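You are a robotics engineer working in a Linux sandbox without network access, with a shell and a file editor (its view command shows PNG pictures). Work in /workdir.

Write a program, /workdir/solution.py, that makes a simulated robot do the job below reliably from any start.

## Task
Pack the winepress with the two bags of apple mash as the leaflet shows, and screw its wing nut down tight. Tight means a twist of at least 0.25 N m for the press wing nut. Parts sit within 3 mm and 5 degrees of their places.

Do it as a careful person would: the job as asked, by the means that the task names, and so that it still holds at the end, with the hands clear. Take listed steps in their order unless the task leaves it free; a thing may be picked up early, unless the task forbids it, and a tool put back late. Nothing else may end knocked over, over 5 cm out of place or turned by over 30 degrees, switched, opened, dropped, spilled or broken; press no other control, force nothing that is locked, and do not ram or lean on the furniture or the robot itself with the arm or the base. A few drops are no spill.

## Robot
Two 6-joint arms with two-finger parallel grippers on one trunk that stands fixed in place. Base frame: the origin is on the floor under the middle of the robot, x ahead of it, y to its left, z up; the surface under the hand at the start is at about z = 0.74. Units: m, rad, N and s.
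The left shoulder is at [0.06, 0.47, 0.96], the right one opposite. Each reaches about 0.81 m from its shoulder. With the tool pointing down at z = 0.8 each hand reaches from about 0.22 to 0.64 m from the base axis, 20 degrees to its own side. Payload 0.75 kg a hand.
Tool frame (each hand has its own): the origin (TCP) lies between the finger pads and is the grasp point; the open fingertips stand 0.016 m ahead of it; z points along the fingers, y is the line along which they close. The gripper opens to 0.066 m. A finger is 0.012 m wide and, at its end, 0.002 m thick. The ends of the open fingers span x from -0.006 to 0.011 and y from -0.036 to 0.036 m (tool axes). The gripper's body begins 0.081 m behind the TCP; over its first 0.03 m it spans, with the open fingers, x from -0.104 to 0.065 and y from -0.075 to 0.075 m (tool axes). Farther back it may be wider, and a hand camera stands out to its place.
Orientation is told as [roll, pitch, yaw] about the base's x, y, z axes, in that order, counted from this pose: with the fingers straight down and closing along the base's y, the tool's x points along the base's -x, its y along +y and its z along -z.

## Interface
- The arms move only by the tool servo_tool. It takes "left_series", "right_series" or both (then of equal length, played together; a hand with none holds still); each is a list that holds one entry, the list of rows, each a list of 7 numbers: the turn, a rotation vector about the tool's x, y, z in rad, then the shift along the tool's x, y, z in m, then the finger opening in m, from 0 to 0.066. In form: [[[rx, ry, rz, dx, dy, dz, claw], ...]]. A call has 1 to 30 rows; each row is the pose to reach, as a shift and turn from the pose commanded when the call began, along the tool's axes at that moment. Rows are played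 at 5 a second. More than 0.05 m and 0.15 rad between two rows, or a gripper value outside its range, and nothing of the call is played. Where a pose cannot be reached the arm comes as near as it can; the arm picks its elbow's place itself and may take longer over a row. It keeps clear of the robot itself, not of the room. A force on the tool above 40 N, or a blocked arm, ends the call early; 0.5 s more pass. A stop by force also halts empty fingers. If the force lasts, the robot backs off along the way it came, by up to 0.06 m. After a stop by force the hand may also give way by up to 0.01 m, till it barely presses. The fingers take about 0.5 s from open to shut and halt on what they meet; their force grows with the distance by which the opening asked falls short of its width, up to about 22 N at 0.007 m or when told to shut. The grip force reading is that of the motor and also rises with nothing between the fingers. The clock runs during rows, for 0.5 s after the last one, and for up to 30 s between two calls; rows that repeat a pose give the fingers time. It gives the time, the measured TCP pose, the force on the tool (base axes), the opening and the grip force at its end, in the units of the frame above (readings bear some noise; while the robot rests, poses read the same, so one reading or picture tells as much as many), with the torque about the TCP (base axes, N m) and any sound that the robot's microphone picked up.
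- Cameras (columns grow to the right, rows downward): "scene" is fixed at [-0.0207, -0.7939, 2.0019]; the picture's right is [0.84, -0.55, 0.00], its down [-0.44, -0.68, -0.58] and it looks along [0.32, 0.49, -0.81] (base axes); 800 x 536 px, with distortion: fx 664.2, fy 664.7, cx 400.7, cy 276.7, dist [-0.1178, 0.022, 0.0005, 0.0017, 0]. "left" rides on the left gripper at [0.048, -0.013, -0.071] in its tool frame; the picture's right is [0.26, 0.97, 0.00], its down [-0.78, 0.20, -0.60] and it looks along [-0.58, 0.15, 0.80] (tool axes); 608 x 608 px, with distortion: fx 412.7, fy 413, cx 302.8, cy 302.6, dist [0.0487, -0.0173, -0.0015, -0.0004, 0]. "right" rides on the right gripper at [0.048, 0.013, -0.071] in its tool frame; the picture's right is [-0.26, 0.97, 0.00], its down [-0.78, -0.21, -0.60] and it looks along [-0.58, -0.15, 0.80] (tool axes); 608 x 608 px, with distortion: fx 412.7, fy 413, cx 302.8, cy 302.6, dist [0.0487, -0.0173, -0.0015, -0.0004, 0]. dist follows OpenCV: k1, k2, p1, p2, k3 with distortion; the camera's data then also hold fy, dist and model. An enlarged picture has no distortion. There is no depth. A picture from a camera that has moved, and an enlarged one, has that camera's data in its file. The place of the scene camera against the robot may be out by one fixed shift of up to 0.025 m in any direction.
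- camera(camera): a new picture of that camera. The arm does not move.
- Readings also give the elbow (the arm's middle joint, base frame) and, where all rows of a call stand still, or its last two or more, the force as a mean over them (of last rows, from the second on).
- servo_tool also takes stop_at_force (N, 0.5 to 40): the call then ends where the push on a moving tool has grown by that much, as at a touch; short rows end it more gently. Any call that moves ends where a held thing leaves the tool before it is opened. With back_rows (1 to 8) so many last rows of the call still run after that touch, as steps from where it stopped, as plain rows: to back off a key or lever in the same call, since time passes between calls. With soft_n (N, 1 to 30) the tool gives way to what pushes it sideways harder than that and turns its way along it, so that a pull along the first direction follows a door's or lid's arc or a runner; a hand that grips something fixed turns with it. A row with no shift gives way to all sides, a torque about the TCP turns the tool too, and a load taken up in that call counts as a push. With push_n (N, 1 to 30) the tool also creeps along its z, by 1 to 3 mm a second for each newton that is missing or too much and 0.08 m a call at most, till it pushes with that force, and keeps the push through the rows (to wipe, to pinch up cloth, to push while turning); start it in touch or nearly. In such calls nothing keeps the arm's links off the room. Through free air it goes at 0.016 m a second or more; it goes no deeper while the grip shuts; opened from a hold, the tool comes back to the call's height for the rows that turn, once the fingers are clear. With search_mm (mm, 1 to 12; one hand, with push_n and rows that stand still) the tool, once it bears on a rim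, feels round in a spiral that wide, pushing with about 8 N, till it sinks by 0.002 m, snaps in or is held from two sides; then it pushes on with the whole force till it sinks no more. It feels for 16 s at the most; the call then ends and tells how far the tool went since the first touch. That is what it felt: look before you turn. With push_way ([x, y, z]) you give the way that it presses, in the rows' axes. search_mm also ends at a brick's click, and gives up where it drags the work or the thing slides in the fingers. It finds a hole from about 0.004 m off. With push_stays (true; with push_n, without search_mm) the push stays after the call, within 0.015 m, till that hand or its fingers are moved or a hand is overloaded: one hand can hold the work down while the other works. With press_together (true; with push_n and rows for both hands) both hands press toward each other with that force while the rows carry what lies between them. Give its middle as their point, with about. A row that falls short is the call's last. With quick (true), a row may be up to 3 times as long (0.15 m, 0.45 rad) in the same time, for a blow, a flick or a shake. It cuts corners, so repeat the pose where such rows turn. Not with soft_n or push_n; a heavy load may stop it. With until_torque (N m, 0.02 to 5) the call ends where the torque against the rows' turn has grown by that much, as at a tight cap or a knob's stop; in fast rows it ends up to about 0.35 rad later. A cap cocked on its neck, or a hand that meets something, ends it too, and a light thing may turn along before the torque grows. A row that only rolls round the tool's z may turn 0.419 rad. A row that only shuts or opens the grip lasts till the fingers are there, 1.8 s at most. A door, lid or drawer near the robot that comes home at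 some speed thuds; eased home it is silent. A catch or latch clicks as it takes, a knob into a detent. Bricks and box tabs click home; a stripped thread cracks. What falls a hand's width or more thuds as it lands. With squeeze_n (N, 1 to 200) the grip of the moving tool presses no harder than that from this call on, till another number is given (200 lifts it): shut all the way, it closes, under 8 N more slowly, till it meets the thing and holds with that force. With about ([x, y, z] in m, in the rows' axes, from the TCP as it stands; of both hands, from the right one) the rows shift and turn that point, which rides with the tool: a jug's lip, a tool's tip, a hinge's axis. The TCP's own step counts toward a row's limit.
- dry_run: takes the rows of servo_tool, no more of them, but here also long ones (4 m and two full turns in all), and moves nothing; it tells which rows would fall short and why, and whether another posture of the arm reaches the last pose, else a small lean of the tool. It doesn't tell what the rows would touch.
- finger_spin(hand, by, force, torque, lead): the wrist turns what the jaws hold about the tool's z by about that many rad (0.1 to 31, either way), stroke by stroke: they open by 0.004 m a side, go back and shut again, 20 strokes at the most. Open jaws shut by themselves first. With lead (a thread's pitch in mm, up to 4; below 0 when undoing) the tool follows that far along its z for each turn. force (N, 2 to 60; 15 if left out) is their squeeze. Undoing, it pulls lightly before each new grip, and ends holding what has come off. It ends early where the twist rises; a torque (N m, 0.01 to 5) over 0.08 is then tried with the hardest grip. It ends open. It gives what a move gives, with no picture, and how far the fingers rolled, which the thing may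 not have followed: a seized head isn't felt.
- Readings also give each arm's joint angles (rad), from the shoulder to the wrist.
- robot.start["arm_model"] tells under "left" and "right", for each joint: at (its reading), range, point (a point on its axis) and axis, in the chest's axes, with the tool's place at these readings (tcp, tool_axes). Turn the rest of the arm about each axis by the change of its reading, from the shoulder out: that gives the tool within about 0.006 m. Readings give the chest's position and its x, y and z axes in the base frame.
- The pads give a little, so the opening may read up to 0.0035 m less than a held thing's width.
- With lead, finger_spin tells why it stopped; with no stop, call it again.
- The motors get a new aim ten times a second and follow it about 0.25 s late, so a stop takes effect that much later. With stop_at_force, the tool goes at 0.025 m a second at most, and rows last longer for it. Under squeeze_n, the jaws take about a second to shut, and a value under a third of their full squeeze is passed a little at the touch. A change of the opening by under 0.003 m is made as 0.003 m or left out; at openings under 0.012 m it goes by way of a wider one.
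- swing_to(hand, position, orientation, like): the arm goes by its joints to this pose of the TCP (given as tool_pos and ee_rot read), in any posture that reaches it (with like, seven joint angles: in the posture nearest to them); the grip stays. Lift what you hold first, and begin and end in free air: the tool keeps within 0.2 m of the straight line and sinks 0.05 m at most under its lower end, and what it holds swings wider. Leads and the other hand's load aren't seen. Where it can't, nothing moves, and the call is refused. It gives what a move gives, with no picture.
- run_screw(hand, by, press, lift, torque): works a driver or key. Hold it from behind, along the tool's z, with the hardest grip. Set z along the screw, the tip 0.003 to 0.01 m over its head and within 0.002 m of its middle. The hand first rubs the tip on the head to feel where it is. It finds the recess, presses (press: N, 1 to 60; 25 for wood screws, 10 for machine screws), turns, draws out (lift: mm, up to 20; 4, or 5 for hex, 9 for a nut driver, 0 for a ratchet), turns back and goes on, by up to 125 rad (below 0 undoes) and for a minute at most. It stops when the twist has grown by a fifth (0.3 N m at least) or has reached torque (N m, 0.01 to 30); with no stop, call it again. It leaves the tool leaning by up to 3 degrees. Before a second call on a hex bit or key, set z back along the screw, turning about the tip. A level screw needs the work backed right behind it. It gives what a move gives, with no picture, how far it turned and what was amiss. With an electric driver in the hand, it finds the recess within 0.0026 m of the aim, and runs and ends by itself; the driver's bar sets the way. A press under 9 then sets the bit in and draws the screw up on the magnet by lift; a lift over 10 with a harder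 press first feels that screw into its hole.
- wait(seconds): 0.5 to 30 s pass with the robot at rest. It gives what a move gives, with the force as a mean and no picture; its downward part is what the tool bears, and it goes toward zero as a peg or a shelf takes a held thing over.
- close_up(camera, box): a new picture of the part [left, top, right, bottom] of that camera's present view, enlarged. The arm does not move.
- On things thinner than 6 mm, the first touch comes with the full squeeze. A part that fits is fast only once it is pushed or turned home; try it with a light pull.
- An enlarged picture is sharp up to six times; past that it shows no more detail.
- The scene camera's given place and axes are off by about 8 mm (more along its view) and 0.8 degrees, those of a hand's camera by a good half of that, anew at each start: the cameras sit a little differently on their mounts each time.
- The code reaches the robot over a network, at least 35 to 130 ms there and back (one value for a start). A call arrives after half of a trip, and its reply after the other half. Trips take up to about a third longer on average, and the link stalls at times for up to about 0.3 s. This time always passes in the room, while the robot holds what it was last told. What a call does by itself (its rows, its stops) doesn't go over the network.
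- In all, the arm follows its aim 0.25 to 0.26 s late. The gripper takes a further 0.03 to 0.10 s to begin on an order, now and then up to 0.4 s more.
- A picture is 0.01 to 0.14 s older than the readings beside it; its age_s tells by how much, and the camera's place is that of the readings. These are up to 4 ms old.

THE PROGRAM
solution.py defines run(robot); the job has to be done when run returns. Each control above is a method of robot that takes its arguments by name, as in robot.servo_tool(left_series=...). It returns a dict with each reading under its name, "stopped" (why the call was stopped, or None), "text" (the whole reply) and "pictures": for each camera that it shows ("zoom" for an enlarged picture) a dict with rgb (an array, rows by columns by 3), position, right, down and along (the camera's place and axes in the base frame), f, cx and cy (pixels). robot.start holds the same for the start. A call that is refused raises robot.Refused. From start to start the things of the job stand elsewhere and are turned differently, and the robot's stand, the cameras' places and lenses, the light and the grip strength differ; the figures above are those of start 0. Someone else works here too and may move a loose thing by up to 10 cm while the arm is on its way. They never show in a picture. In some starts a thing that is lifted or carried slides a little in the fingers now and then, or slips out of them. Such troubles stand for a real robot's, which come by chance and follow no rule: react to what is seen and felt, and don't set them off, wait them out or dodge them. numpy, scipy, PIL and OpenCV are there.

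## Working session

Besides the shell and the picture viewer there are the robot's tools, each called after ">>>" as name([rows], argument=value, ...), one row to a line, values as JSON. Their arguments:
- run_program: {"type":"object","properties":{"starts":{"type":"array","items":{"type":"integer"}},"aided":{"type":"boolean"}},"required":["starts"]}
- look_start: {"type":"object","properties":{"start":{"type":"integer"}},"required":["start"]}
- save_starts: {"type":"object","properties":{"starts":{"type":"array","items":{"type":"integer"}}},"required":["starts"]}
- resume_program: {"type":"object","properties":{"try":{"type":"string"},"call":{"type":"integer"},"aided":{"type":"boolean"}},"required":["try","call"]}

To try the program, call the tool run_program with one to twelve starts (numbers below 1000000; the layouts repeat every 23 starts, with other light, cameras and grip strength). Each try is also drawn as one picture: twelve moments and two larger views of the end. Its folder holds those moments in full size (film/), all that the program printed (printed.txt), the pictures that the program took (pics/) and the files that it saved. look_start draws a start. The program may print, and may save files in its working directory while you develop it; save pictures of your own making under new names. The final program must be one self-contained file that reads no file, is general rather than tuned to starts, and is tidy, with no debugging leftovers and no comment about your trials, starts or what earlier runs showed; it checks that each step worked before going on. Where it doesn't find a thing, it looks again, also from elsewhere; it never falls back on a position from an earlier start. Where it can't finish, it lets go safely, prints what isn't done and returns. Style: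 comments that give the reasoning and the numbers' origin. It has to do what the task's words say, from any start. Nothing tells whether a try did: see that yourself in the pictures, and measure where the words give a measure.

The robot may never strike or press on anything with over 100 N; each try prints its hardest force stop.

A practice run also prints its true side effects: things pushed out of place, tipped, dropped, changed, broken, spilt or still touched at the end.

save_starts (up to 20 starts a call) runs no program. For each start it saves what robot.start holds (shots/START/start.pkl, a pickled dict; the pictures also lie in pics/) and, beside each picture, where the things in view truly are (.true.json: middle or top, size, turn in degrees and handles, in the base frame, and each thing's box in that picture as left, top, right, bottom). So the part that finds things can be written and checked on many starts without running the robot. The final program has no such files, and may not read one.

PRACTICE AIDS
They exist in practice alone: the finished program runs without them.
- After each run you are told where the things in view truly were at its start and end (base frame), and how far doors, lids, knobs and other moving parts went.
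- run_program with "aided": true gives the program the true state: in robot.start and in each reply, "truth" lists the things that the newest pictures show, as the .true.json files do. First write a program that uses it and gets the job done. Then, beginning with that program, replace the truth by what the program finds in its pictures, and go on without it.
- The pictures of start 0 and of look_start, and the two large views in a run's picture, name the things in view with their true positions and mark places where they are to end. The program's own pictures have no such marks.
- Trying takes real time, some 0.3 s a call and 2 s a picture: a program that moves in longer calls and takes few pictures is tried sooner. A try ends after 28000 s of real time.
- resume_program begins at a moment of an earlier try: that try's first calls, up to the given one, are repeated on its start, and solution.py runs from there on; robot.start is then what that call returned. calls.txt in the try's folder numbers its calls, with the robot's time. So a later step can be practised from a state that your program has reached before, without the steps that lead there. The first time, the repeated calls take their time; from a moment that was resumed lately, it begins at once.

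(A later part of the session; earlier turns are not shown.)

```bash
cd /workdir; cat src/25_parts.py src/35_view.py src/40_fit.py
```

```text
# ---------------------------------------------------------------- the things (mm, measured in pictures)

def press_shape():
    """Origin on the table under the spindle, the spout towards -x, the rib along y. Pieces reach
    into one another, because a hollow corner shows only as a soft shadow and makes a poor edge."""
    rib = [[(-1.5, y, 51), (1.5, y, 51), (1.5, y, 67.5), (0, y, 72), (-1.5, y, 67.5)] for y in (-80, 80)]
    pieces = [(RED, lathe([(83.5, 49.5), (88, 56)], 24)), (RED, lathe([(55, 51), (55, 60.5), (52.1, 64)], 40)),
              (RED, rib), (BLACK, lathe([(6.7, 55), (6.7, 226.5), (5, 228.6)], 16))]
    pieces += [(RED, rings) for rings in hoop([(85, 70), (90, 70), (90, 57), (85, 51)], 0, 2 * np.pi, 48)]
    leg = [box(88, 100, -8.1, 8.1, 5.5, 0)[0], box(51, 74, -8.1, 8.1, 49.5, 0)[0]]
    for angle in (0, 120 * DEG, -120 * DEG):
        pieces += [(RED, turned(rings, (0, 0, angle))) for rings in (box(84.8, 121.3, -12.4, 12.4, 0, 5.5), leg)]
    return Shape(pieces + [(RED, box(-108, -89, -5.5, 5.5, 47, 54.5)), (RED, box(-115.5, -107, -5.5, 5.5, 37.5, 48.5))])


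def bag_shape():
    """As for all half-round parts: origin under the middle of the arc, which bulges along x."""
    levels = ((46.5, 12.8, 0), (51.5, 11, 6.2), (52.2, 9.9, 59.6), (50, 11.5, 65.5), (44, 13.9, 68.3))
    return Shape([(CLOTH, [[(x, 0.98 * y, z) for x, y in segment(r, cut, 15)] for r, cut, z in levels])])


def basket_shape():
    pieces = [(WOOD, turned(box(57.4, 65, -9.1, 9.1, 0, 89.6), (0, 0, a))) for a in STAVES]
    for low, high in ((15.8, 30), (72, 86)):
        band = [(65.9, low), (67.5, low), (67.5, high), (65.9, high)]
        pieces += [(RED, rings) for rings in hoop(band, -85.8 * DEG, 85.8 * DEG, 16)]
    return Shape(pieces + [(RED, lathe([(6.85, 70), (6.85, 90)], 16, SOCKET[0], side * SOCKET[1])) for side in (1, -1)])


def board_shape():
    wing = [(2, 8.7)] + arc(55.1, 9.1 * DEG, 87.9 * DEG, 9)
    outlines = wing, [(x, -y) for x, y in wing], [(9, 8.7), (9, -8.7)] + arc(55.1, -9.1 * DEG, 9.1 * DEG, 3)
    return Shape([(BROWN, prism(outline, 0, 13.3)) for outline in outlines]
                 + [(BROWN, box(19.6, 37.2, -38.9, 38.9, 13.3, 29.3))])


def pin_shape():
    """Origin under the head, which is wide along x; the two prongs hang below."""
    head = [(-15.8, 0), (15.8, 0), (15.8, 16.7), (12, 19.9), (-12, 19.9), (-15.8, 16.7)]
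    return Shape([(BLACK, [[(x, y, z) for x, z in head] for y in (-3.7, 3.7)])]
                 + [(BLACK, lathe([(2.2, -24), (2.2, 0)], 12, side * SOCKET[0], 0)) for side in (1, -1)])


def nut_shape():
    """Origin under the flange, the wings along x."""
    pieces = [lathe([(34.1, 0), (34.1, 3.8), (15.5, 7.1)], 32), lathe([(15.5, 7.1), (15.5, 33.6)], 24)]
    for profile in ([(5.4, 10), (5.4, 47)], [(5.4, 46), (7.9, 51.4), (8, 57), (4, 61)]):
        pieces += [turned(lathe(profile, 12), (0, side * np.pi / 2, 0)) + (0, 0, 24.9) for side in (1, -1)]
    return Shape([(BLACK, rings) for rings in pieces])


def finger_pieces(side, fat=0.0):
    """In the tool's axes, with the gripping face at y = 0, and fatter all round if asked."""
    levels = ((-1.3, 8.7, 0, 1.7, 14), (-15.3, 16.3, 3.9, 19.5, -25), (-25, 22, 6, 24, -52))
    rings = np.array([box(x0 - fat, x1 + fat, y0 - fat, y1 + fat, z + fat, 0)[0]
                      for x0, x1, y0, y1, z in levels]) * (1, side, 1)
    return [(BLACK, rings[:2]), (BLACK, rings[1:]), (BLACK, np.array(box(-25, 31, 6, 24, -74, -42)) * (1, side, 1))]


def palm_shape(side):
    """Rail, motor, the housing behind the hand and the hand camera on its stalk."""
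    boxes = ((-21, 21, -75, 75, -100, -74), (-39, 22, -30, 30, -165, -86), (-114, -39, -26, 26, -142, -96),
             (21, 65, -13 * side - 13, -13 * side + 13, -96, -73))
    return Shape([(BLACK, box(*b)) for b in boxes])


@lru_cache
def limb_shape(length):
    return Shape([(BLACK, lathe([(42, -25), (42, length / MM + 25)], 8))])


STAVES = np.linspace(-75, 75, 8) * DEG
SOCKET = (10.8, 75.5)
PRESS, BAG, BASKET, BOARD, PIN, NUT = (press_shape(), bag_shape(), basket_shape(), board_shape(),
                                       pin_shape(), nut_shape())
BLOCK = Shape([(WOOD, box(-42.3, 42.3, -11.9, 11.9, 0.3, 21.5))])        # 85 x 24 x 22, less its rounded edges
HOLDER = Shape([(WOOD, box(-50, 50, -26, 26, 0, 30))])
FULL_HOLDER = Shape([(WOOD, box(-50, 50, -26, 26, 0, 30))] + [(BLACK, box(x - 4, x + 4, -16, 16, 30, 50)) for x in (26, -26)])
HOLES = [flat(x * MM, 0, 30 * MM, np.pi / 2) for x in (26, -26)]      # where the pins stand in their holder
FINGERS, FAT_FINGERS = ({side: Shape(finger_pieces(side, fat)) for side in (1, -1)} for fat in (0.0, 1.2))
FINGER_TIPS, FINGER_ROOTS = ({side: Shape(finger_pieces(side)[part]) for side in (1, -1)} for part in (slice(1), slice(1, 3)))
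# An A3 sheet that leans back by 30 degrees, in strips so that its slope shows in the height map.
LEAFLET = Shape([(PAPER, [box(x, 151, -210, 210, z, z)[0] for x, z in ((0.577 * low, low), (0.577 * low + 25, low + 43))])
                 for low in range(0, 257, 43)])


# ---------------------------------------------------------------- pictures

def colour_table():
    """The chance of each colour class for every RGB value, in steps of 4. Each class has its
    usual log(R/G) and log(G/B), and how common it is, at five levels of log brightness."""
    levels = (3.0, 4.0, 4.7, 5.3, 5.55)
    palette = {GREEN: ((-.17, -.17, -.17, -.10, -.06), (.33, .32, .27, .19, .13), (.1, .6, 2., 2., 1.), 0.75),
               RED: ((1.85, 1.5, 1.05, .65, .6), (.15, .28, .21, .10, .10), (2., 2., 2., .3, .0), 3.0),
               WOOD: ((.50, .39, .31, .14, .04), (.80, .68, .53, .34, .15), (.3, .7, 1., 1.5, 1.5), 1.1),
               BROWN: ((.68, .52, .42, .26, .18), (.85, .69, .57, .44, .35), (.3, 1., 1.2, .4, .1), 1.1),
               CLOTH: ((.18, .14, .11, .08, .03), (.45, .36, .29, .19, .06), (.0, .1, .7, 1.5, 1.5), 1.0),
               PAPER: ((.08, .08, .07, .05, .01), (.08, .08, .08, .05, .01), (.0, .0, .3, 1.2, 1.2), 1.0),
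               BLACK: ((.10, .08, .05, .04, .02), (.13, .09, .05, .02, .01), (1.5, 1.5, .7, .1, .1), 1.0)}
    logs = np.log(np.indices((64, 64, 64), np.float32) * 4 + 9.5)
    bright = logs.mean(0)
    spread = np.interp(bright, levels, (0.16, 0.09, 0.065, 0.05, 0.04))
    density = np.full((64, 64, 64, OTHER + 1), 2e-3, np.float32)
    for colour, (red, yellow, common, wider) in palette.items():
        red, yellow, common = (np.interp(bright, levels, row) for row in (red, yellow, common))
        miss = ((logs[0] - logs[1] - red) / wider) ** 2 + ((logs[1] - logs[2] - yellow) / 1.25) ** 2
        density[..., colour] += common * np.exp(-0.5 * miss / spread ** 2)
    return density / density.sum(-1, keepdims=True)


COLOURS = colour_table()
# Pale wood, brown wood, cloth and paper shade into one another, and black iron shines white in
# places. So a pixel of one class (row) counts in part for another (column).
ALIKE = np.eye(OTHER + 1, dtype=np.float32)
ALIKE[WOOD, BROWN] = ALIKE[BROWN, WOOD] = 0.7
ALIKE[WOOD, CLOTH] = ALIKE[CLOTH, WOOD] = ALIKE[CLOTH, PAPER] = ALIKE[PAPER, CLOTH] = 0.6
ALIKE[PAPER, BLACK] = ALIKE[PAPER, WOOD] = ALIKE[BLACK, PAPER] = 0.4


def colour_chances(rgb):
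    index = rgb.astype(np.uint8) >> 2
    return COLOURS[index[..., 0], index[..., 1], index[..., 2]]


class View:
    """One picture, freed of lens distortion, and the camera that took it."""

    def __init__(self, picture, camera):
        self.focal, self.centre = picture["f"], np.array([picture["cx"], picture["cy"]])
        self.camera, self.gain = camera, 1.0        # gain: pixels to a millimetre where it matters
        self.blockers, self.riders = [], []         # parts of the robot in the room, and on the camera
        rgb = np.asarray(picture["rgb"], np.uint8)
        self.size = np.array(rgb.shape[1::-1])
        if picture.get("dist") is not None:
            lens, plain = (np.array([[self.focal, 0, self.centre[0]], [0, fy, self.centre[1]], [0, 0, 1]])
                           for fy in (picture.get("fy", self.focal), self.focal))
            maps = cv2.initUndistortRectifyMap(lens, np.array(picture["dist"], float), None, plain,
                                               tuple(self.size), cv2.CV_32FC1)
            rgb = cv2.remap(rgb, *maps, cv2.INTER_CUBIC, borderMode=cv2.BORDER_REPLICATE)
        self.rgb = cv2.GaussianBlur(rgb.astype(np.float32), (0, 0), 0.7)

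    @property
    def hiders(self):
        return self.blockers + [Body(b.shape, self.camera.pose @ b.pose) for b in self.riders]

    def flatten(self, seen):
        return seen[..., :2] / np.maximum(seen[..., 2:], 1e-3) * self.focal + self.centre

    def project(self, points):
        return self.flatten(apply(inv(self.camera.pose), points))

    def rays(self, pixels):
        plane = (np.asarray(pixels, float) - self.centre) / self.focal
        return unit(np.concatenate([plane, np.ones_like(plane[..., :1])], -1)) @ self.camera.pose[:3, :3].T

    def on_level(self, pixels, height):
        origin, rays = self.camera.pose[:3, 3], self.rays(pixels)
        return origin + rays * (height - origin[2]) / np.minimum(rays[..., 2:], -1e-3)

    def grid(self, stride):
        return np.stack(np.meshgrid(*(np.arange(0, n, stride) for n in self.size)), -1)

    def inside(self, pixels, margin=0):
        return ((pixels >= margin) & (pixels <= self.size - 1 - margin)).all(-1)


def stated_pose(picture):
    return pose(picture["position"], square([picture[k] for k in ("right", "down", "along")]))


def stitched(whole, tiles, camera):
    """One view at twice the size, with enlarged pictures of the same camera pasted in."""
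    view = View(whole, camera)
    view.rgb = cv2.resize(view.rgb, None, fx=2, fy=2, interpolation=cv2.INTER_LINEAR)
    view.focal, view.centre, view.size = 2 * view.focal, 2 * view.centre + 0.5, 2 * view.size
    for tile in (View(picture, camera) for picture in tiles):
        scale = view.focal / tile.focal
        cv2.warpAffine(tile.rgb, np.c_[scale * np.eye(2), view.centre - scale * tile.centre], tuple(view.size),
                       view.rgb, borderMode=cv2.BORDER_TRANSPARENT)
    return view


# ---------------------------------------------------------------- fitting models to pictures

class Node:
    """A pose that pictures can correct. `guess` and `spread` (three shifts in m, three turns in rad)
    say what is known beforehand; without a spread it is held fixed. The spread counts in the
    room's axes, or in `frame` where one is given."""

    def __init__(self, at, spread=None):
        self.expect(at, spread)

    def expect(self, at, spread=None, frame=None):
        self.pose, self.guess, self.spread = at.copy(), at.copy(), spread
        if spread is not None:
            local = inv(pose(at[:3, 3]) if frame is None else frame) @ at
            self.root = np.kron(np.eye(2), local[:3, :3])
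            self.root[:3, 3:] = np.cross(local[:3, 3], local[:3, :3].T).T
            self.root /= np.array(spread)[:, None]


class Body(Node):
    """A shape at a pose. `rough` is how far the real surface departs from the model; a body
    without it only hides what lies behind it."""

    def __init__(self, shape, at, spread=None, rough=None):
        super().__init__(at, spread)
        self.shape, self.rough = shape, rough


def offset(shape, a, b):
    """The farthest that any corner of a shape at one pose is from where another would have it."""
    return norm(apply(a, shape.corners) - apply(b, shape.corners)).max()


def trace(bodies, origin, rays):
    """What each ray meets first: distance, body (-1: the table or the room), piece, colour, normal."""
    with np.errstate(divide="ignore"):
        depth = np.where(rays[:, 2] < -0.02, (TABLE - origin[2]) / rays[:, 2], 9.0)
    body, piece = np.full(len(rays), -1), np.zeros(len(rays), int)
    colour, normal = np.where(depth < 9, GREEN, OTHER), np.tile(UP, (len(rays), 1))
    for index, b in enumerate(bodies):
        to = apply(b.pose, b.shape.middle) - origin
        near = np.flatnonzero((rays @ to) ** 2 > to @ to - b.shape.radius ** 2)
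        if len(near):
            d, p, n = b.shape.cast(apply(inv(b.pose), origin), rays[near] @ b.pose[:3, :3])
            hit = d < depth[near]
            near = near[hit]
            depth[near], body[near], piece[near] = d[hit], index, p[hit]
            colour[near], normal[near] = b.shape.colour[p[hit]], n[hit] @ b.pose[:3, :3].T
    return depth, body, piece, colour, normal


class Lines:
    """Short search lines across the edges of the bodies that one view should show, each with
    the best few places at which the picture has such an edge."""

    def __init__(self, view, bodies, reach, spacing=7.0):
        self.view, self.bodies, self.reach = view, bodies, reach
        found = [self.sample(i, b, spacing) for i, b in enumerate(bodies) if b.rough]
        self.body, self.edge, self.share, self.point, self.pixel, self.normal, self.range, piece = (
            np.concatenate(column) for column in zip(*found))
        origin = view.camera.pose[:3, 3]
        a, b = (trace(bodies, origin, view.rays(self.pixel + side * self.normal)) for side in (-1.2, 1.2))
        # An edge shows if its own piece lies on one side of it, nothing hides the other side,
        # and the two sides differ in colour, slope or distance.
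        slack = 1.5 * MM + 6 * self.range / view.focal
        own = [(s[1] == self.body) & (s[2] == piece) & (abs(s[0] - self.range) < 2 * slack) for s in (a, b)]
        free = np.minimum(a[0], b[0]) > self.range - slack
        differ = (a[3] != b[3]) | ((a[4] * b[4]).sum(1) < 0.85) | (abs(a[0] - b[0]) > 2 * slack)
        folds = (a[3] == CLOTH) & (b[3] == CLOTH)
        keep = (own[0] | own[1]) & free & differ & ~folds
        for name in ("body", "edge", "share", "point", "pixel", "normal", "range"):
            setattr(self, name, getattr(self, name)[keep])
        self.colours = np.c_[a[3], b[3]][keep]
        rough = np.array([body.rough or 0 for body in bodies])
        self.noise = np.hypot(0.6, rough[self.body] * view.focal / self.range)
        self.offset, self.score = self.search(int(reach))

    def sample(self, index, body, spacing):
        shape, view = body.shape, self.view
        to_camera = inv(view.camera.pose) @ body.pose
        eye = inv(to_camera)[:3, 3]
        front = (shape.planes[:, :3] @ eye > shape.planes[:, 3])[shape.sides]
        crease = np.prod(shape.planes[shape.sides, :3], axis=1).sum(1) < 0.85
        ends = apply(to_camera, shape.corners)[shape.edges]
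        edge = np.flatnonzero(((front[:, 0] != front[:, 1]) | (front.all(1) & crease))
                              & (ends[:, :, 2].min(1) > 0.02))
        span = np.diff(view.flatten(ends[edge]), axis=1)[:, 0]
        count = np.minimum(np.floor(norm(span) / spacing + 0.7), 150).astype(int)
        which = np.repeat(np.arange(len(edge)), count)
        share = (np.arange(len(which)) - (np.cumsum(count) - count)[which] + 0.5) / count[which]
        edge, tips = edge[which], shape.corners[shape.edges[edge[which]]]
        point = tips[:, 0] + share[:, None] * (tips[:, 1] - tips[:, 0])
        seen = apply(to_camera, point)
        pixel = view.flatten(seen)
        columns = (np.full(len(edge), index), edge, share, point, pixel,
                   unit(span[which, ::-1] * (1, -1)), norm(seen), shape.owner[edge])
        return [column[view.inside(pixel, 5)] for column in columns]

    def search(self, reach, keep=4):
        if not len(self.pixel):
            return np.zeros((0, keep)), np.zeros((0, keep))
        along = np.arange(-reach - 4, reach + 5)
        grid = (self.pixel[:, None] + along[:, None] * self.normal[:, None]).astype(np.float32)
        aside = (1.5 * self.normal[:, None, ::-1] * (1, -1)).astype(np.float32)
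        rgb = sum(cv2.remap(self.view.rgb, grid + k * aside, None, cv2.INTER_LINEAR,
                            borderMode=cv2.BORDER_REPLICATE) for k in (-1, 0, 1)) / 3
        chance = colour_chances(rgb) @ ALIKE ** 2
        rows = np.arange(len(rgb))
        a, b = (chance[rows, :, self.colours[:, k]] for k in (0, 1))
        # Behind a body there may be anything, so the table's side need only differ from the body.
        loose = np.isin(self.colours, (GREEN, OTHER))
        a, b = (np.where(loose[:, k, None], np.maximum(x, 0.5 * (1 - y)), x)
                for k, x, y in ((0, a, b), (1, b, a)))
        before, after = (ndimage.uniform_filter1d(x, 2, axis=1) for x in (a, b))
        fits = np.sqrt(np.maximum(before[:, 2:-6] * after[:, 7:-1], 0))
        slope = norm(rgb[:, 2:] - rgb[:, :-2])
        left, mid, right = slope[:, 2:-4], slope[:, 3:-3], slope[:, 4:-2]
        contrast = mid / (rgb[:, 4:-4].mean(2) + 40)
        score = contrast ** 2 / (contrast ** 2 + 0.15 ** 2) * (fits + 0.02)
        score *= (mid >= left) & (mid > right)
        score *= np.where(self.colours[:, :1] == self.colours[:, 1:], 0.5, 1.0)
        offset = along[4:-4] + 0.5 * (right - left) / np.maximum(2 * mid - left - right, 1e-6)
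        best = np.argsort(-score, axis=1)[:, :keep]
        return offset[rows[:, None], best], score[rows[:, None], best]

    def measure(self, blur):
        """Per line: the miss in pixels, its weight, and its slopes against camera and body."""
        view = self.view
        frames = np.array([inv(view.camera.pose) @ b.pose for b in self.bodies])[self.body]
        seen = np.einsum("nij,nj->ni", frames[:, :3, :3], self.point) + frames[:, :3, 3]
        now = ((view.flatten(seen) - self.pixel) * self.normal).sum(1)
        width = np.hypot(blur, 1.5 * self.noise)
        miss = self.offset - now[:, None]
        chance = self.score * np.exp(-0.5 * (miss / width[:, None]) ** 2)
        total = chance.sum(1)
        self.match = total / (total + 0.08)
        self.miss = (chance * miss).sum(1) / (total + 1e-12)
        pull = np.c_[self.normal, -(self.normal * seen[:, :2]).sum(1) / seen[:, 2]] * view.focal / seen[:, 2:]
        in_body = np.einsum("ni,nij->nj", pull, frames[:, :3, :3])
        # Neighbouring lines share their errors, so about six of them count as one.
        weight = self.match / (6 * (self.noise ** 2 + 0.25 * blur ** 2))
        return (self.miss, weight, np.c_[-pull, np.cross(pull, seen)],
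                np.c_[in_body, np.cross(self.point, in_body)])


def fit(views, bodies, reaches=(12, 5)):
    """Correct the free cameras and bodies together so that the models' edges lie on the pictures'.
    Each round searches `reach` mm to both sides and narrows its choice step by step."""
    nodes = [n for n in dict.fromkeys([v.camera for v in views] + bodies) if n.spread is not None]
    slot = {n: slice(6 * k, 6 * k + 6) for k, n in enumerate(nodes)}
    for reach in reaches:
        every = [Lines(v, bodies + v.hiders, max(reach * v.gain, 3)) for v in views]
        for share in np.geomspace(1 / 2, 1 / 8, 6):
            hessian, gradient = np.zeros((6 * len(nodes),) * 2), np.zeros(6 * len(nodes))
            for lines in every:
                miss, weight, by_camera, by_body = lines.measure(max(share * lines.reach, 0.6))
                slopes = np.zeros((len(miss), 6 * len(nodes)))
                if lines.view.camera in slot:
                    slopes[:, slot[lines.view.camera]] = by_camera
                for index, body in enumerate(lines.bodies):
                    if body in slot:
                        slopes[lines.body == index, slot[body]] = by_body[lines.body == index]
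                hessian += slopes.T @ (slopes * weight[:, None])
                gradient += slopes.T @ (weight * miss)
            for n in nodes:
                n.information = hessian[slot[n], slot[n]].copy()
                hessian[slot[n], slot[n]] += n.root.T @ n.root
                gradient[slot[n]] += n.root.T @ n.root @ step_of(inv(n.pose) @ n.guess)
            cov = np.linalg.inv(hessian) if nodes else None
            for n in nodes:
                n.pose, n.cov = n.pose @ step(cov[slot[n]] @ gradient), cov[slot[n], slot[n]]
    for lines in every:
        lines.measure(max(0.4 * lines.view.gain, 0.8))
    return every


def support(every, *bodies):
    """How many lines should show these bodies, and the share of them that found their edge."""
    match = np.concatenate([lines.match[np.isin(lines.body, [k for k, b in enumerate(lines.bodies) if b in bodies])]
                            for lines in every])
    return len(match), (match > 0.5).mean() if len(match) else 0.0


def align(view, bodies, angle, roll):
    """Turn the camera by up to `angle` (and `roll` about its axis) to where the colours of the
    picture best match those of the bodies: a start for fit() that needs no nearby edges."""
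    stride = 6
    grid = view.grid(stride)
    small = cv2.blur(view.rgb, (3, 3))[::stride, ::stride]
    chance = colour_chances(small) @ ALIKE
    hidden = trace(view.hiders, view.camera.pose[:3, 3], view.rays(grid.reshape(-1, 2)))[1] >= 0
    chance[hidden.reshape(small.shape[:2])] = 0.4
    chance = np.pad(cv2.GaussianBlur(chance, (0, 0), 0.7), ((1, 1), (1, 1), (0, 0)), constant_values=0.4)
    for scale in (1.0, 0.3):
        rays = view.rays(grid.reshape(-1, 2))
        _, body, _, colour, _ = trace(bodies, view.camera.pose[:3, 3], rays)
        near = ndimage.binary_dilation((body >= 0).reshape(small.shape[:2]), iterations=2).ravel()
        use = np.flatnonzero(near & (colour != OTHER))
        if not len(use):
            return
        use = use[::1 + len(use) // 1200]
        local = (rays[use] @ view.camera.pose[:3, :3]).astype(np.float32)
        tilts = np.linspace(-1, 1, 13) * angle * scale
        turns = np.stack(np.meshgrid(tilts, tilts, np.linspace(-1, 1, 5) * roll * scale), -1).reshape(-1, 3)
        cell = view.flatten(local @ Rotation.from_rotvec(turns).as_matrix().astype(np.float32)) / stride
        u, v = (np.clip(cell[..., k] + 1.5, 0, chance.shape[1 - k] - 1).astype(int) for k in (0, 1))
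        best = chance[v, u, colour[use]].mean(1).argmax()
        view.camera.pose = view.camera.pose @ pose(rot=turn(turns[best]))
```

```bash
cd /workdir; cat src/45_search.py src/50_arm.py
```

```text
# ---------------------------------------------------------------- finding things anew

class Evidence:
    """What one view says for and against a thing of each colour standing within `area`
    (x0, x1, y0, y1). What the robot hides, or a known body accounts for, says nothing."""

    def __init__(self, view, known, area):
        self.view, self.area = view, area + np.array([0.02, -0.05, 0.05, -0.05])
        origin = view.camera.pose[:3, 3]
        away = min(norm(view.on_level(view.centre, TABLE) - origin), 2 * (origin[2] - TABLE))
        self.stride = max(int(round(2 * MM * view.focal / away)), 1)
        self.cell = self.stride * away / view.focal
        self.like = np.dstack([shrunk(layer, self.stride) for layer in np.dsplit(colour_chances(view.rgb), 2)]) @ ALIKE
        self.account_for(known)

    def account_for(self, known):
        view, size = self.view, self.like.shape[:2]
        rays = view.rays(cell_middles(size, self.stride).reshape(-1, 2))
        depth, body, _, colour, _ = (x.reshape(*size, -1) for x in trace(known + view.hiders, view.camera.pose[:3, 3], rays))
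        self.rays, self.depth = rays, np.where(body >= len(known), 0, depth).ravel()
        plain = np.where(colour == PAPER, 1 - self.like[..., GREEN, None], np.take_along_axis(self.like, colour, 2))
        plain = np.where(body >= len(known), 1, np.minimum(1.3 * plain, 1) * (body >= 0))[..., 0]
        self.open = 1 - ndimage.maximum_filter(plain, 3).astype(np.float32)

    def matches(self, shape, period=2 * np.pi, tries=20):
        """The best few (score, pose) for a shape that stands upright on the table."""
        view, area, colours = self.view, self.area, np.unique(shape.colour)
        coarse = max(int(round(shape.radius / 30 / self.cell)), 1)
        stride, radius = coarse * self.stride, shape.radius / (coarse * self.cell)
        # Inside the outline the right colour counts 1, the bare table -1 and any other thing -0.4;
        # just outside it the table counts 1 and the thing's main colour -1.
        green, own = self.like[..., GREEN], self.like[..., shape.colour[0]]
        layers = [1.4 * self.like[..., c] - 0.6 * green - 0.4 for c in colours] + [green - own]
        layers = shrunk(np.dstack(layers) * self.open[..., None], coarse)
        spots = view.on_level(cell_middles(layers.shape[:2], stride), TABLE + shape.middle[2])
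        within = ((spots[..., :2] > area[::2]) & (spots[..., :2] < area[1::2])).all(-1)
        crowd = cv2.GaussianBlur(shrunk(self.like[..., colours].max(-1) * self.open, coarse) * within, (0, 0), 0.25 * radius)
        peaks = (crowd == ndimage.maximum_filter(crowd, int(0.6 * radius) | 1)) & (crowd > 0.1) & within
        found = []
        for spot in spots[peaks][np.argsort(-crowd[peaks])[:tries]]:
            yaws = np.arange(0, period, 15 * DEG)
            for reach in (0.7 * radius, 0.15 * radius):
                options = [self.slide(shape, pose(spot, about(2, yaw)) @ pose(-shape.middle), layers, stride, int(reach) + 1)
                           + (yaw,) for yaw in yaws]
                score, spot, yaw = max(options, key=lambda option: option[0])
                yaws = yaw + np.linspace(-10, 10, 5) * DEG
            if ((spot[:2] > area[::2]) & (spot[:2] < area[1::2])).all():
                found.append((score, pose(spot, about(2, yaw)) @ pose(-shape.middle)))
        return sorted(found, key=lambda match: -match[0])

    def slide(self, shape, at, layers, stride, reach):
        """Draw the shape at a pose and slide the drawing over the picture: best score and place."""
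        view, centre = self.view, apply(at, shape.middle)
        outline = view.project(apply(at, shape.corners)) / stride
        low, high = np.floor(outline.min(0)).astype(int) - 3, np.ceil(outline.max(0)).astype(int) + 3
        if (high - low).max() > 200:
            return -1.0, centre
        grid = cell_middles((high - low)[::-1], stride) + low * stride
        depth, piece, _ = shape.cast(apply(inv(at), view.camera.pose[:3, 3]), view.rays(grid.reshape(-1, 2)) @ at[:3, :3])
        labels = np.where(depth < np.inf, shape.colour[piece], -1).reshape(grid.shape[:2])
        inside = labels >= 0
        rim = ndimage.binary_dilation(inside, iterations=3) & ~inside
        drawing = np.dstack([0.6 * (labels == c) / max(inside.sum(), 1) for c in np.unique(shape.colour)]
                            + [0.4 * rim / max(rim.sum(), 1)])
        window = cv2.warpAffine(layers, np.c_[np.eye(2), reach - low], tuple(map(int, high - low + 2 * reach)),
                                flags=cv2.INTER_NEAREST)
        _, score, _, best = cv2.minMaxLoc(cv2.matchTemplate(window, drawing.astype(np.float32), cv2.TM_CCORR))
        return score, view.on_level(view.project(centre) + (np.array(best) - reach) * stride, centre[2])

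    def stray(self, shape):
        """Per cell: how much it has of the shape's colours, and how much of that nothing known accounts for."""
        own = self.like[..., np.unique(shape.colour)].max(-1)
        return own, own * self.open

    def leads(self, shape):
        """Spots on the table where the most of a shape's colours is unaccounted for."""
        spots = self.view.on_level(cell_middles(self.open.shape, self.stride), TABLE + shape.half.min())
        within = ((spots[..., :2] > self.area[::2] - (0.02, 0)) & (spots[..., :2] < self.area[1::2])).all(-1)
        radius = shape.radius / self.cell
        crowd = cv2.GaussianBlur(self.stray(shape)[1] * within, (0, 0), 0.4 * radius)
        peaks = (crowd == ndimage.maximum_filter(crowd, int(2 * radius) | 1)) & (crowd > 0.08)
        return list(spots[peaks][np.argsort(-crowd[peaks])[:3]])

    def cover(self, shape, points):
        """For clouds [pose, point, xyz] of a shape: the area that each covers of its stray colours,
        less what it covers of other colours."""
        view, (own, stray) = self.view, self.stray(shape)
        coarse = max(int(round(shape.radius / 9 / self.cell)), 1)
        gain = shrunk(stray - (1 - own), coarse)
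        seen = (points - view.camera.pose[:3, 3].astype(np.float32)) @ view.camera.pose[:3, :3].astype(np.float32)
        u, v = np.moveaxis(view.flatten(seen) / (self.stride * coarse), -1, 0)
        shown = (u >= 0) & (u < gain.shape[1]) & (v >= 0) & (v < gain.shape[0])
        u, v = u * shown, v * shown
        shown &= norm(seen) < self.depth[(v * coarse).astype(int) * own.shape[1] + (u * coarse).astype(int)] + 3 * MM
        cells = np.sort(np.where(shown, v.astype(int) * gain.shape[1] + u.astype(int), -1), 1)
        return (gain.ravel()[cells] * (np.diff(cells, prepend=-1) > 0)).sum(1) * (coarse * self.cell) ** 2


def tumbled(shape, evidences, spot, chance):
    """Poses near a spot, in any attitude, at which a shape covers its stray colours in all the views.
    Thousands are tried at random, and the best of them are improved by ever smaller random steps."""
    cloud, seeds = shape.cloud(shape.radius / 9) - shape.middle, []
    for evidence in evidences:
        ends = evidence.view.camera.pose[:3, 3] + evidence.rays * (evidence.depth - shape.half.min())[:, None]
        odds = evidence.stray(shape)[1].ravel().astype(float) ** 3 * (norm(ends - spot) < 0.17) + 1e-9
        seeds.append(ends[chance.choice(len(ends), 2000, p=odds / odds.sum())])

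    def rated(middles, rots):
        points = carry(pose(middles, rots.as_matrix()), cloud)
        sunk = np.maximum(TABLE - points[..., 2].min(1), 0)[:, None] * UP
        return sum(e.cover(shape, points + sunk[:, None].astype(np.float32)) for e in evidences), middles + sunk, rots

    middles = np.vstack(seeds)
    scores, middles, rots = rated(middles, Rotation.from_quat(chance.normal(size=(len(middles), 4))))
    best = np.argsort(-scores)[:40]
    for size in np.geomspace(0.5, 0.06, 16):
        parents = np.repeat(best, 24)
        steps = chance.normal(0, size, (len(parents), 6)) * chance.random((len(parents), 1))
        steps[::24] = 0
        scores, middles, rots = rated(middles[parents] + 0.4 * shape.radius * steps[:, :3], Rotation.from_rotvec(steps[:, 3:]) * rots[parents])
        best = scores.reshape(-1, 24).argmax(1) + np.arange(0, len(parents), 24)
    best, found = best[np.argsort(-scores[best])], []
    for at in pose(middles[best], rots[best].as_matrix()) @ pose(-shape.middle):
        if all(offset(shape, at, other) > 0.4 * shape.radius for other in found):
            found.append(at)
    return found[:8]


def shrunk(image, stride):
    rows, columns = (n // stride for n in image.shape[:2])
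    return cv2.resize(image[:rows * stride, :columns * stride], (columns, rows), interpolation=cv2.INTER_AREA)


def cell_middles(size, stride):
    return (np.dstack(np.indices(size)[::-1]) + 0.5) * stride - 0.5


def table_area(view):
    """The rectangle (x0, x1, y0, y1) that the green top covers."""
    green = ndimage.binary_opening(shrunk(colour_chances(view.rgb)[..., GREEN], 4) > 0.7, iterations=3)
    patches, _ = ndimage.label(green)
    sizes = np.bincount(patches.ravel())
    spots = view.on_level(cell_middles(green.shape, 4)[green & (sizes[patches] > 0.03 * green.sum())], TABLE)
    return np.percentile(spots[:, :2], (0.1, 99.9), axis=0).T.ravel()


# ---------------------------------------------------------------- the arms

# Link lengths, the upper arm's kink and the joints' ranges (less a margin), from robot.start["arm_model"].
# The wrist's pitch is kept from straight, where its two rolls could not be told apart.
UPPER, FORE, HAND, KINK = 0.30594, 0.3, 0.2, 0.1974
LOWEST = np.array([-2.9, -1.7, 0.62, -2.6, 0.22, -2.98])
HIGHEST = np.array([2.9, 1.17, 2.95, 2.6, 2.12, 2.98])
RESERVE = np.array([[0.15, 0.1, 0.2, 0.3, 0.15, 0.05], [0.15, 0.04, 0.04, 0.3, 0.04, 0.05]])
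WIDE_OPEN = 0.066
EMPTY = 3 * MM                      # shut fingers that read less hold nothing
COUNT = 0.00153                     # one step of a joint's encoder, rad
STIFFNESS = np.array([100, 300, 220, 30, 60, 30])       # N m / rad, roughly, from leaning on a stop


class Trouble(Exception):
    """A step did not work out; the caller may try it again."""


def forward(q):
    """Elbow, wrist and tool pose, counted from the shoulder, for joint angles [..., 6]."""
    waist = about(2, q[..., 0])
    elbow = UPPER * (waist @ about(1, q[..., 1] + KINK))[..., 2]
    fore = waist @ about(1, q[..., 1] + q[..., 2])
    wrist = elbow + FORE * fore[..., 2]
    rot = fore @ about(2, q[..., 3]) @ about(1, q[..., 4]) @ about(2, q[..., 5])
    return elbow, wrist, pose(wrist + HAND * rot[..., 2], rot)


def inverse(tool):
    """The joint angles for tool poses; a pose out of reach gives a straight elbow."""
    x, y, z = np.moveaxis(tool[..., :3, 3] - HAND * tool[..., :3, 2], -1, 0)
    bend = np.arccos(np.clip((x * x + y * y + z * z - UPPER ** 2 - FORE ** 2) / (2 * UPPER * FORE), -1, 1))
    waist = np.arctan2(y, x)
    lean = np.arctan2(np.hypot(x, y), z) - np.arctan2(FORE * np.sin(bend), UPPER + FORE * np.cos(bend))
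    m = about(1, -lean - bend) @ about(2, -waist) @ tool[..., :3, :3]
    return np.stack([waist, lean - KINK, bend + KINK, np.arctan2(m[..., 1, 2], m[..., 0, 2]),
                     np.arccos(np.clip(m[..., 2, 2], -1, 1)), np.arctan2(m[..., 2, 1], -m[..., 2, 0])], -1)


def jacobian(q):
    """How the TCP shifts with each joint."""
    tools = forward(q + np.vstack([np.zeros(6), 1e-5 * np.eye(6)]))[2]
    return (tools[1:, :3, 3] - tools[0, :3, 3]).T / 1e-5


def reachable(q, reserve=0.0):
    """`reserve` is the share of RESERVE that may be drawn on."""
    return ((q > LOWEST - reserve * RESERVE[0]) & (q < HIGHEST + reserve * RESERVE[1])).all(-1)


def strides(q):
    """The steps between postures, each as a share of what one row may move."""
    tool = forward(q)[2]
    cosine = ((tool[1:, :3, :3] * tool[:-1, :3, :3]).sum((1, 2)) - 1) / 2
    return np.maximum(norm(np.diff(tool[:, :3, 3], axis=0)) / 0.05, np.arccos(np.clip(cosine, -1, 1)) / 0.15)


def between(path, spacing):
    """The path through joint space, filled in so that no joint steps farther than `spacing`."""
    legs = [np.linspace(a, b, int(abs(b - a).max() / spacing) + 2)[1:] for a, b in zip(path, path[1:])]
    return np.vstack([path[:1], *legs])


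class Arm:
    """One arm: where its tool truly is for a reading, and how to get it to a pose despite friction.
    Joint angles are kept as read, mirrored for the left arm so that one model serves both."""

    def __init__(self, robot, name):
        self.robot, self.name, self.side = robot, name, 1 if name == "left" else -1
        self.mirror = np.array([-self.side, 1, 1, -self.side, 1, -self.side])
        self.shoulder = pose((0.06, 0.47 * self.side, 0.96))
        self.parked = np.array([-1.7 * self.side, -0.4, 1.97, 0, 1.57, 0])     # over the plinth, out of all pictures' way
        self.read(robot.start)
        stated = Rotation.from_euler("xyz", robot.start[name + "_ee_rot"]).as_matrix() @ np.diag([-1, 1, -1])
        self.given_mount = inv(pose(robot.start[name + "_tool_pos"], stated)) @ stated_pose(robot.start["pictures"][name])
        # What the readings get wrong: six joint offsets, the pose of the base, that of the camera.
        self.errors, self.sightings = np.zeros(18), []
        self.fix = np.eye(4)                # what the latest picture adds to that, good only nearby
        self.opening, self.load, self.grip = WIDE_OPEN, None, np.eye(4)
        self.goal, self.way, self.learnt = self.q.copy(), np.zeros(6), np.zeros((2, 6))
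        self.palm, self.sent = palm_shape(self.side), None

    def read(self, reply):
        self.q = np.array(reply[self.name + "_joint angles"])[[0, 1, 3, 4, 5, 6]] * self.mirror
        self.width, self.force = reply[self.name + "_width"], np.array(reply[self.name + "_wrist_force"])

    # -- the calibrated model

    @property
    def base(self):
        return self.fix @ self.shoulder @ step(self.errors[6:12])

    @property
    def mount(self):
        return self.given_mount @ step(self.errors[12:])

    def tool(self, q=None):
        return self.base @ forward((self.q if q is None else q) + self.errors[:6])[2]

    def joints(self, tool):
        return inverse(inv(self.base) @ tool) - self.errors[:6]

    def calibrate(self):
        """Fit the errors to the sightings: (reading, camera pose, information), where a sighting
        without a reading is that of the camera against its own fingers."""
        spread = np.r_[[0.05] * 6, 0.03, 0.03, 0.004, 0.006, 0.006, 0.03, [0.007] * 3, [0.012] * 3]
        floor = np.diag(np.r_[[0.5 * MM] * 3, [0.1 * DEG] * 3] ** 2)
        roots = [np.linalg.inv(np.linalg.cholesky(np.linalg.inv(information + np.eye(6)) + floor))
                 for _, _, information in self.sightings]

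        def misses(e):
            base, mount = self.shoulder @ step(e[6:12]), self.given_mount @ step(e[12:])
            rows = [root @ step_of(inv(seen) @ (mount if q is None else base @ forward(q + e[:6])[2] @ mount))
                    for (q, seen, _), root in zip(self.sightings, roots)]
            return np.concatenate(rows + [e / spread])

        self.errors = least_squares(misses, self.errors, x_scale=spread, loss="soft_l1", f_scale=2.0).x
        self.fix = np.eye(4)
        return norm(misses(self.errors)[:-18].reshape(-1, 6))

    def fingers(self, frame, shapes=FAT_FINGERS, rough=None, width=None):
        return [Body(shapes[side], frame @ flat(y=side * (width or self.width) / 2), rough=rough) for side in (1, -1)]

    def bodies(self, q=None, width=None):
        """The arm as the other one has to reckon with it, and as it may stand in a camera's way."""
        q = self.q if q is None else q
        tool, (elbow, wrist, _) = self.tool(q), forward(q + self.errors[:6])
        chain = [*apply(self.base, [(0, 0, -0.2), (0, 0, 0), elbow, wrist]), apply(tool, (0, 0, -0.15))]
        parts = self.fingers(tool, width=width) + [Body(self.palm, tool)]
        for a, b in zip(chain, chain[1:]):
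            axis = unit(b - a)
            across = unit(np.cross(axis, (0.6, 0.8, 0.01)))
            parts.append(Body(limb_shape(round(norm(b - a), 2)), pose(a, np.c_[across, np.cross(axis, across), axis])))
        return parts

    # -- moving

    def lead(self, q, way):
        """How far the command has to run ahead of joints that move the given way (-1 or 1 each).
        Sag and friction were measured by stepping the joints to and fro; at the shoulder both
        grow with the weight's moment. What a move shows beyond that is kept in `learnt`."""
        elbow, wrist, _ = forward(q)
        moment = 6.7 * UPPER * np.sin(q[1] + KINK) + 10.9 * np.hypot(*wrist[:2])
        sag = np.array([0, 0.002 + 0.0032 * moment, 0.0055, 0, 0, 0])
        friction = np.array([0.003, 0.005 + 0.0011 * moment, 0.008, 0.003, 0.004, 0.003])
        return way * friction - sag + self.learnt[(way > 0).astype(int), np.arange(6)]

    def anchor(self):
        """Rows count from the commanded pose, which is not told at the start or after a stop.
        A swing to where the arm already is makes it known."""
        self.goal, self.way = self.q.copy(), np.zeros(6)
        self.learnt[:] = 0
        aim = self.q + self.lead(self.q, self.way)
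        self.sent = self.shoulder @ forward(aim)[2]
        angles = Rotation.from_matrix(self.sent[:3, :3] @ np.diag([-1, 1, -1])).as_euler("xyz")
        try:
            self.read(self.robot.swing_to(hand=self.name, position=self.sent[:3, 3].tolist(), orientation=angles.tolist(),
                                          like=np.insert(aim * self.mirror, 2, 0).tolist()))
            self.anchored = True
        except self.robot.Refused:
            self.anchored = False

    def play(self, tools, **options):
        """Send commanded poses as rows. Returns why the robot stopped, if it did."""
        for first in range(0, len(tools), 30):
            rows = [np.r_[np.roll(step_of(inv(self.sent) @ t), 3), self.opening].tolist() for t in tools[first:first + 30]]
            try:
                reply = self.robot.servo_tool(**{self.name + "_series": [rows]}, **options)
            except self.robot.Refused as refusal:
                return str(refusal)
            self.read(reply)
            self.sent = tools[first:first + 30][-1]
            if reply["stopped"]:
                self.goal, self.way, self.anchored = self.q.copy(), np.zeros(6), False
                self.sent = self.shoulder @ forward(self.q)[2]
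                return reply["stopped"]
        return None

    def follow(self, path, pace=0.8, free=True, **options):
        """Run through joint waypoints, easing in and out. `pace` is a share of the top speed; a
        move that is not `free` may end in touch, so its end says nothing about friction."""
        fine = between(np.vstack([self.goal, path]), 0.02)
        run = np.r_[0, np.cumsum(strides(fine) + 1e-9)]
        count = int(run[-1] / pace + 2 * min(run[-1] / pace, 1)) + 1
        speeds = np.minimum(np.minimum(np.arange(count) + 1, count - np.arange(count)), 3)
        stations = np.stack([np.interp(np.cumsum(speeds) / speeds.sum() * run[-1], run, joint) for joint in fine.T], 1)
        aims, turned_at, before = [inverse(inv(self.shoulder) @ self.sent)], self.q.copy(), self.q
        self.learnt *= np.exp(-run[-1] / 20)
        for q in stations:
            going = abs(q - turned_at) > 0.6 * COUNT
            self.way, turned_at = np.where(going, np.sign(q - turned_at), self.way), np.where(going, q, turned_at)
            aim = q + self.lead(q, self.way)
            aims += list(np.linspace(aims[-1], aim, int(strides(np.array([aims[-1], aim]))[0] / 0.92) + 2)[1:])
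        stopped = self.play(self.shoulder @ forward(np.array(aims[1:] + aims[-1:]))[2], **options)
        if stopped:
            raise Trouble(f"the {self.name} arm was stopped: {stopped}")
        self.goal = stations[-1]
        short = self.goal - self.q
        if free:
            moved, row = abs(self.q - before) > 1.5 * COUNT, (self.way > 0).astype(int)
            self.learnt[row, np.arange(6)] += np.clip(short, -0.01, 0.01)
            self.learnt[1 - row, np.arange(6)] += 0.5 * moved * np.clip(short, -0.01, 0.01)
            self.learnt = np.clip(self.learnt, -0.025, 0.025)
            if abs(short).max() > 0.08:
                raise Trouble(f"the {self.name} arm fell short of its goal")

    def line(self, end, start=None):
        """Joint waypoints for a straight move of the tool, or None if it can't be made."""
        start = self.tool(self.goal) if start is None else start
        shift, swing = end[:3, 3] - start[:3, 3], turn_of(end[:3, :3] @ start[:3, :3].T)
        shares = np.linspace(0, 1, int(max(norm(shift) / 0.01, norm(swing) / 0.05)) + 2)[:, None]
        path = self.joints(pose(start[:3, 3] + shares * shift, Rotation.from_rotvec(shares * swing).as_matrix() @ start[:3, :3]))
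        return path if reachable(path, 1).all() and abs(np.diff(path, axis=0)).max() < 0.5 else None

    def slide_to(self, end, pace=0.3, within=None, free=True):
        """Move the tool straight to a pose and, if asked, creep on till it reads `within` of it."""
        path = self.line(end)
        if path is None:
            raise Trouble(f"the {self.name} arm can't reach there")
        self.follow(path[1:], pace, free)
        for _ in range(4 if within else 0):
            miss = step_of(inv(end) @ self.tool())
            if norm(miss[:3]) + 0.04 * norm(miss[3:]) < within:
                break
            self.follow(path[-1:], pace)

    def set_fingers(self, opening, **options):
        self.opening = float(np.clip(opening, 0, WIDE_OPEN))
        self.play(np.array([self.sent] * 3), **options)
```

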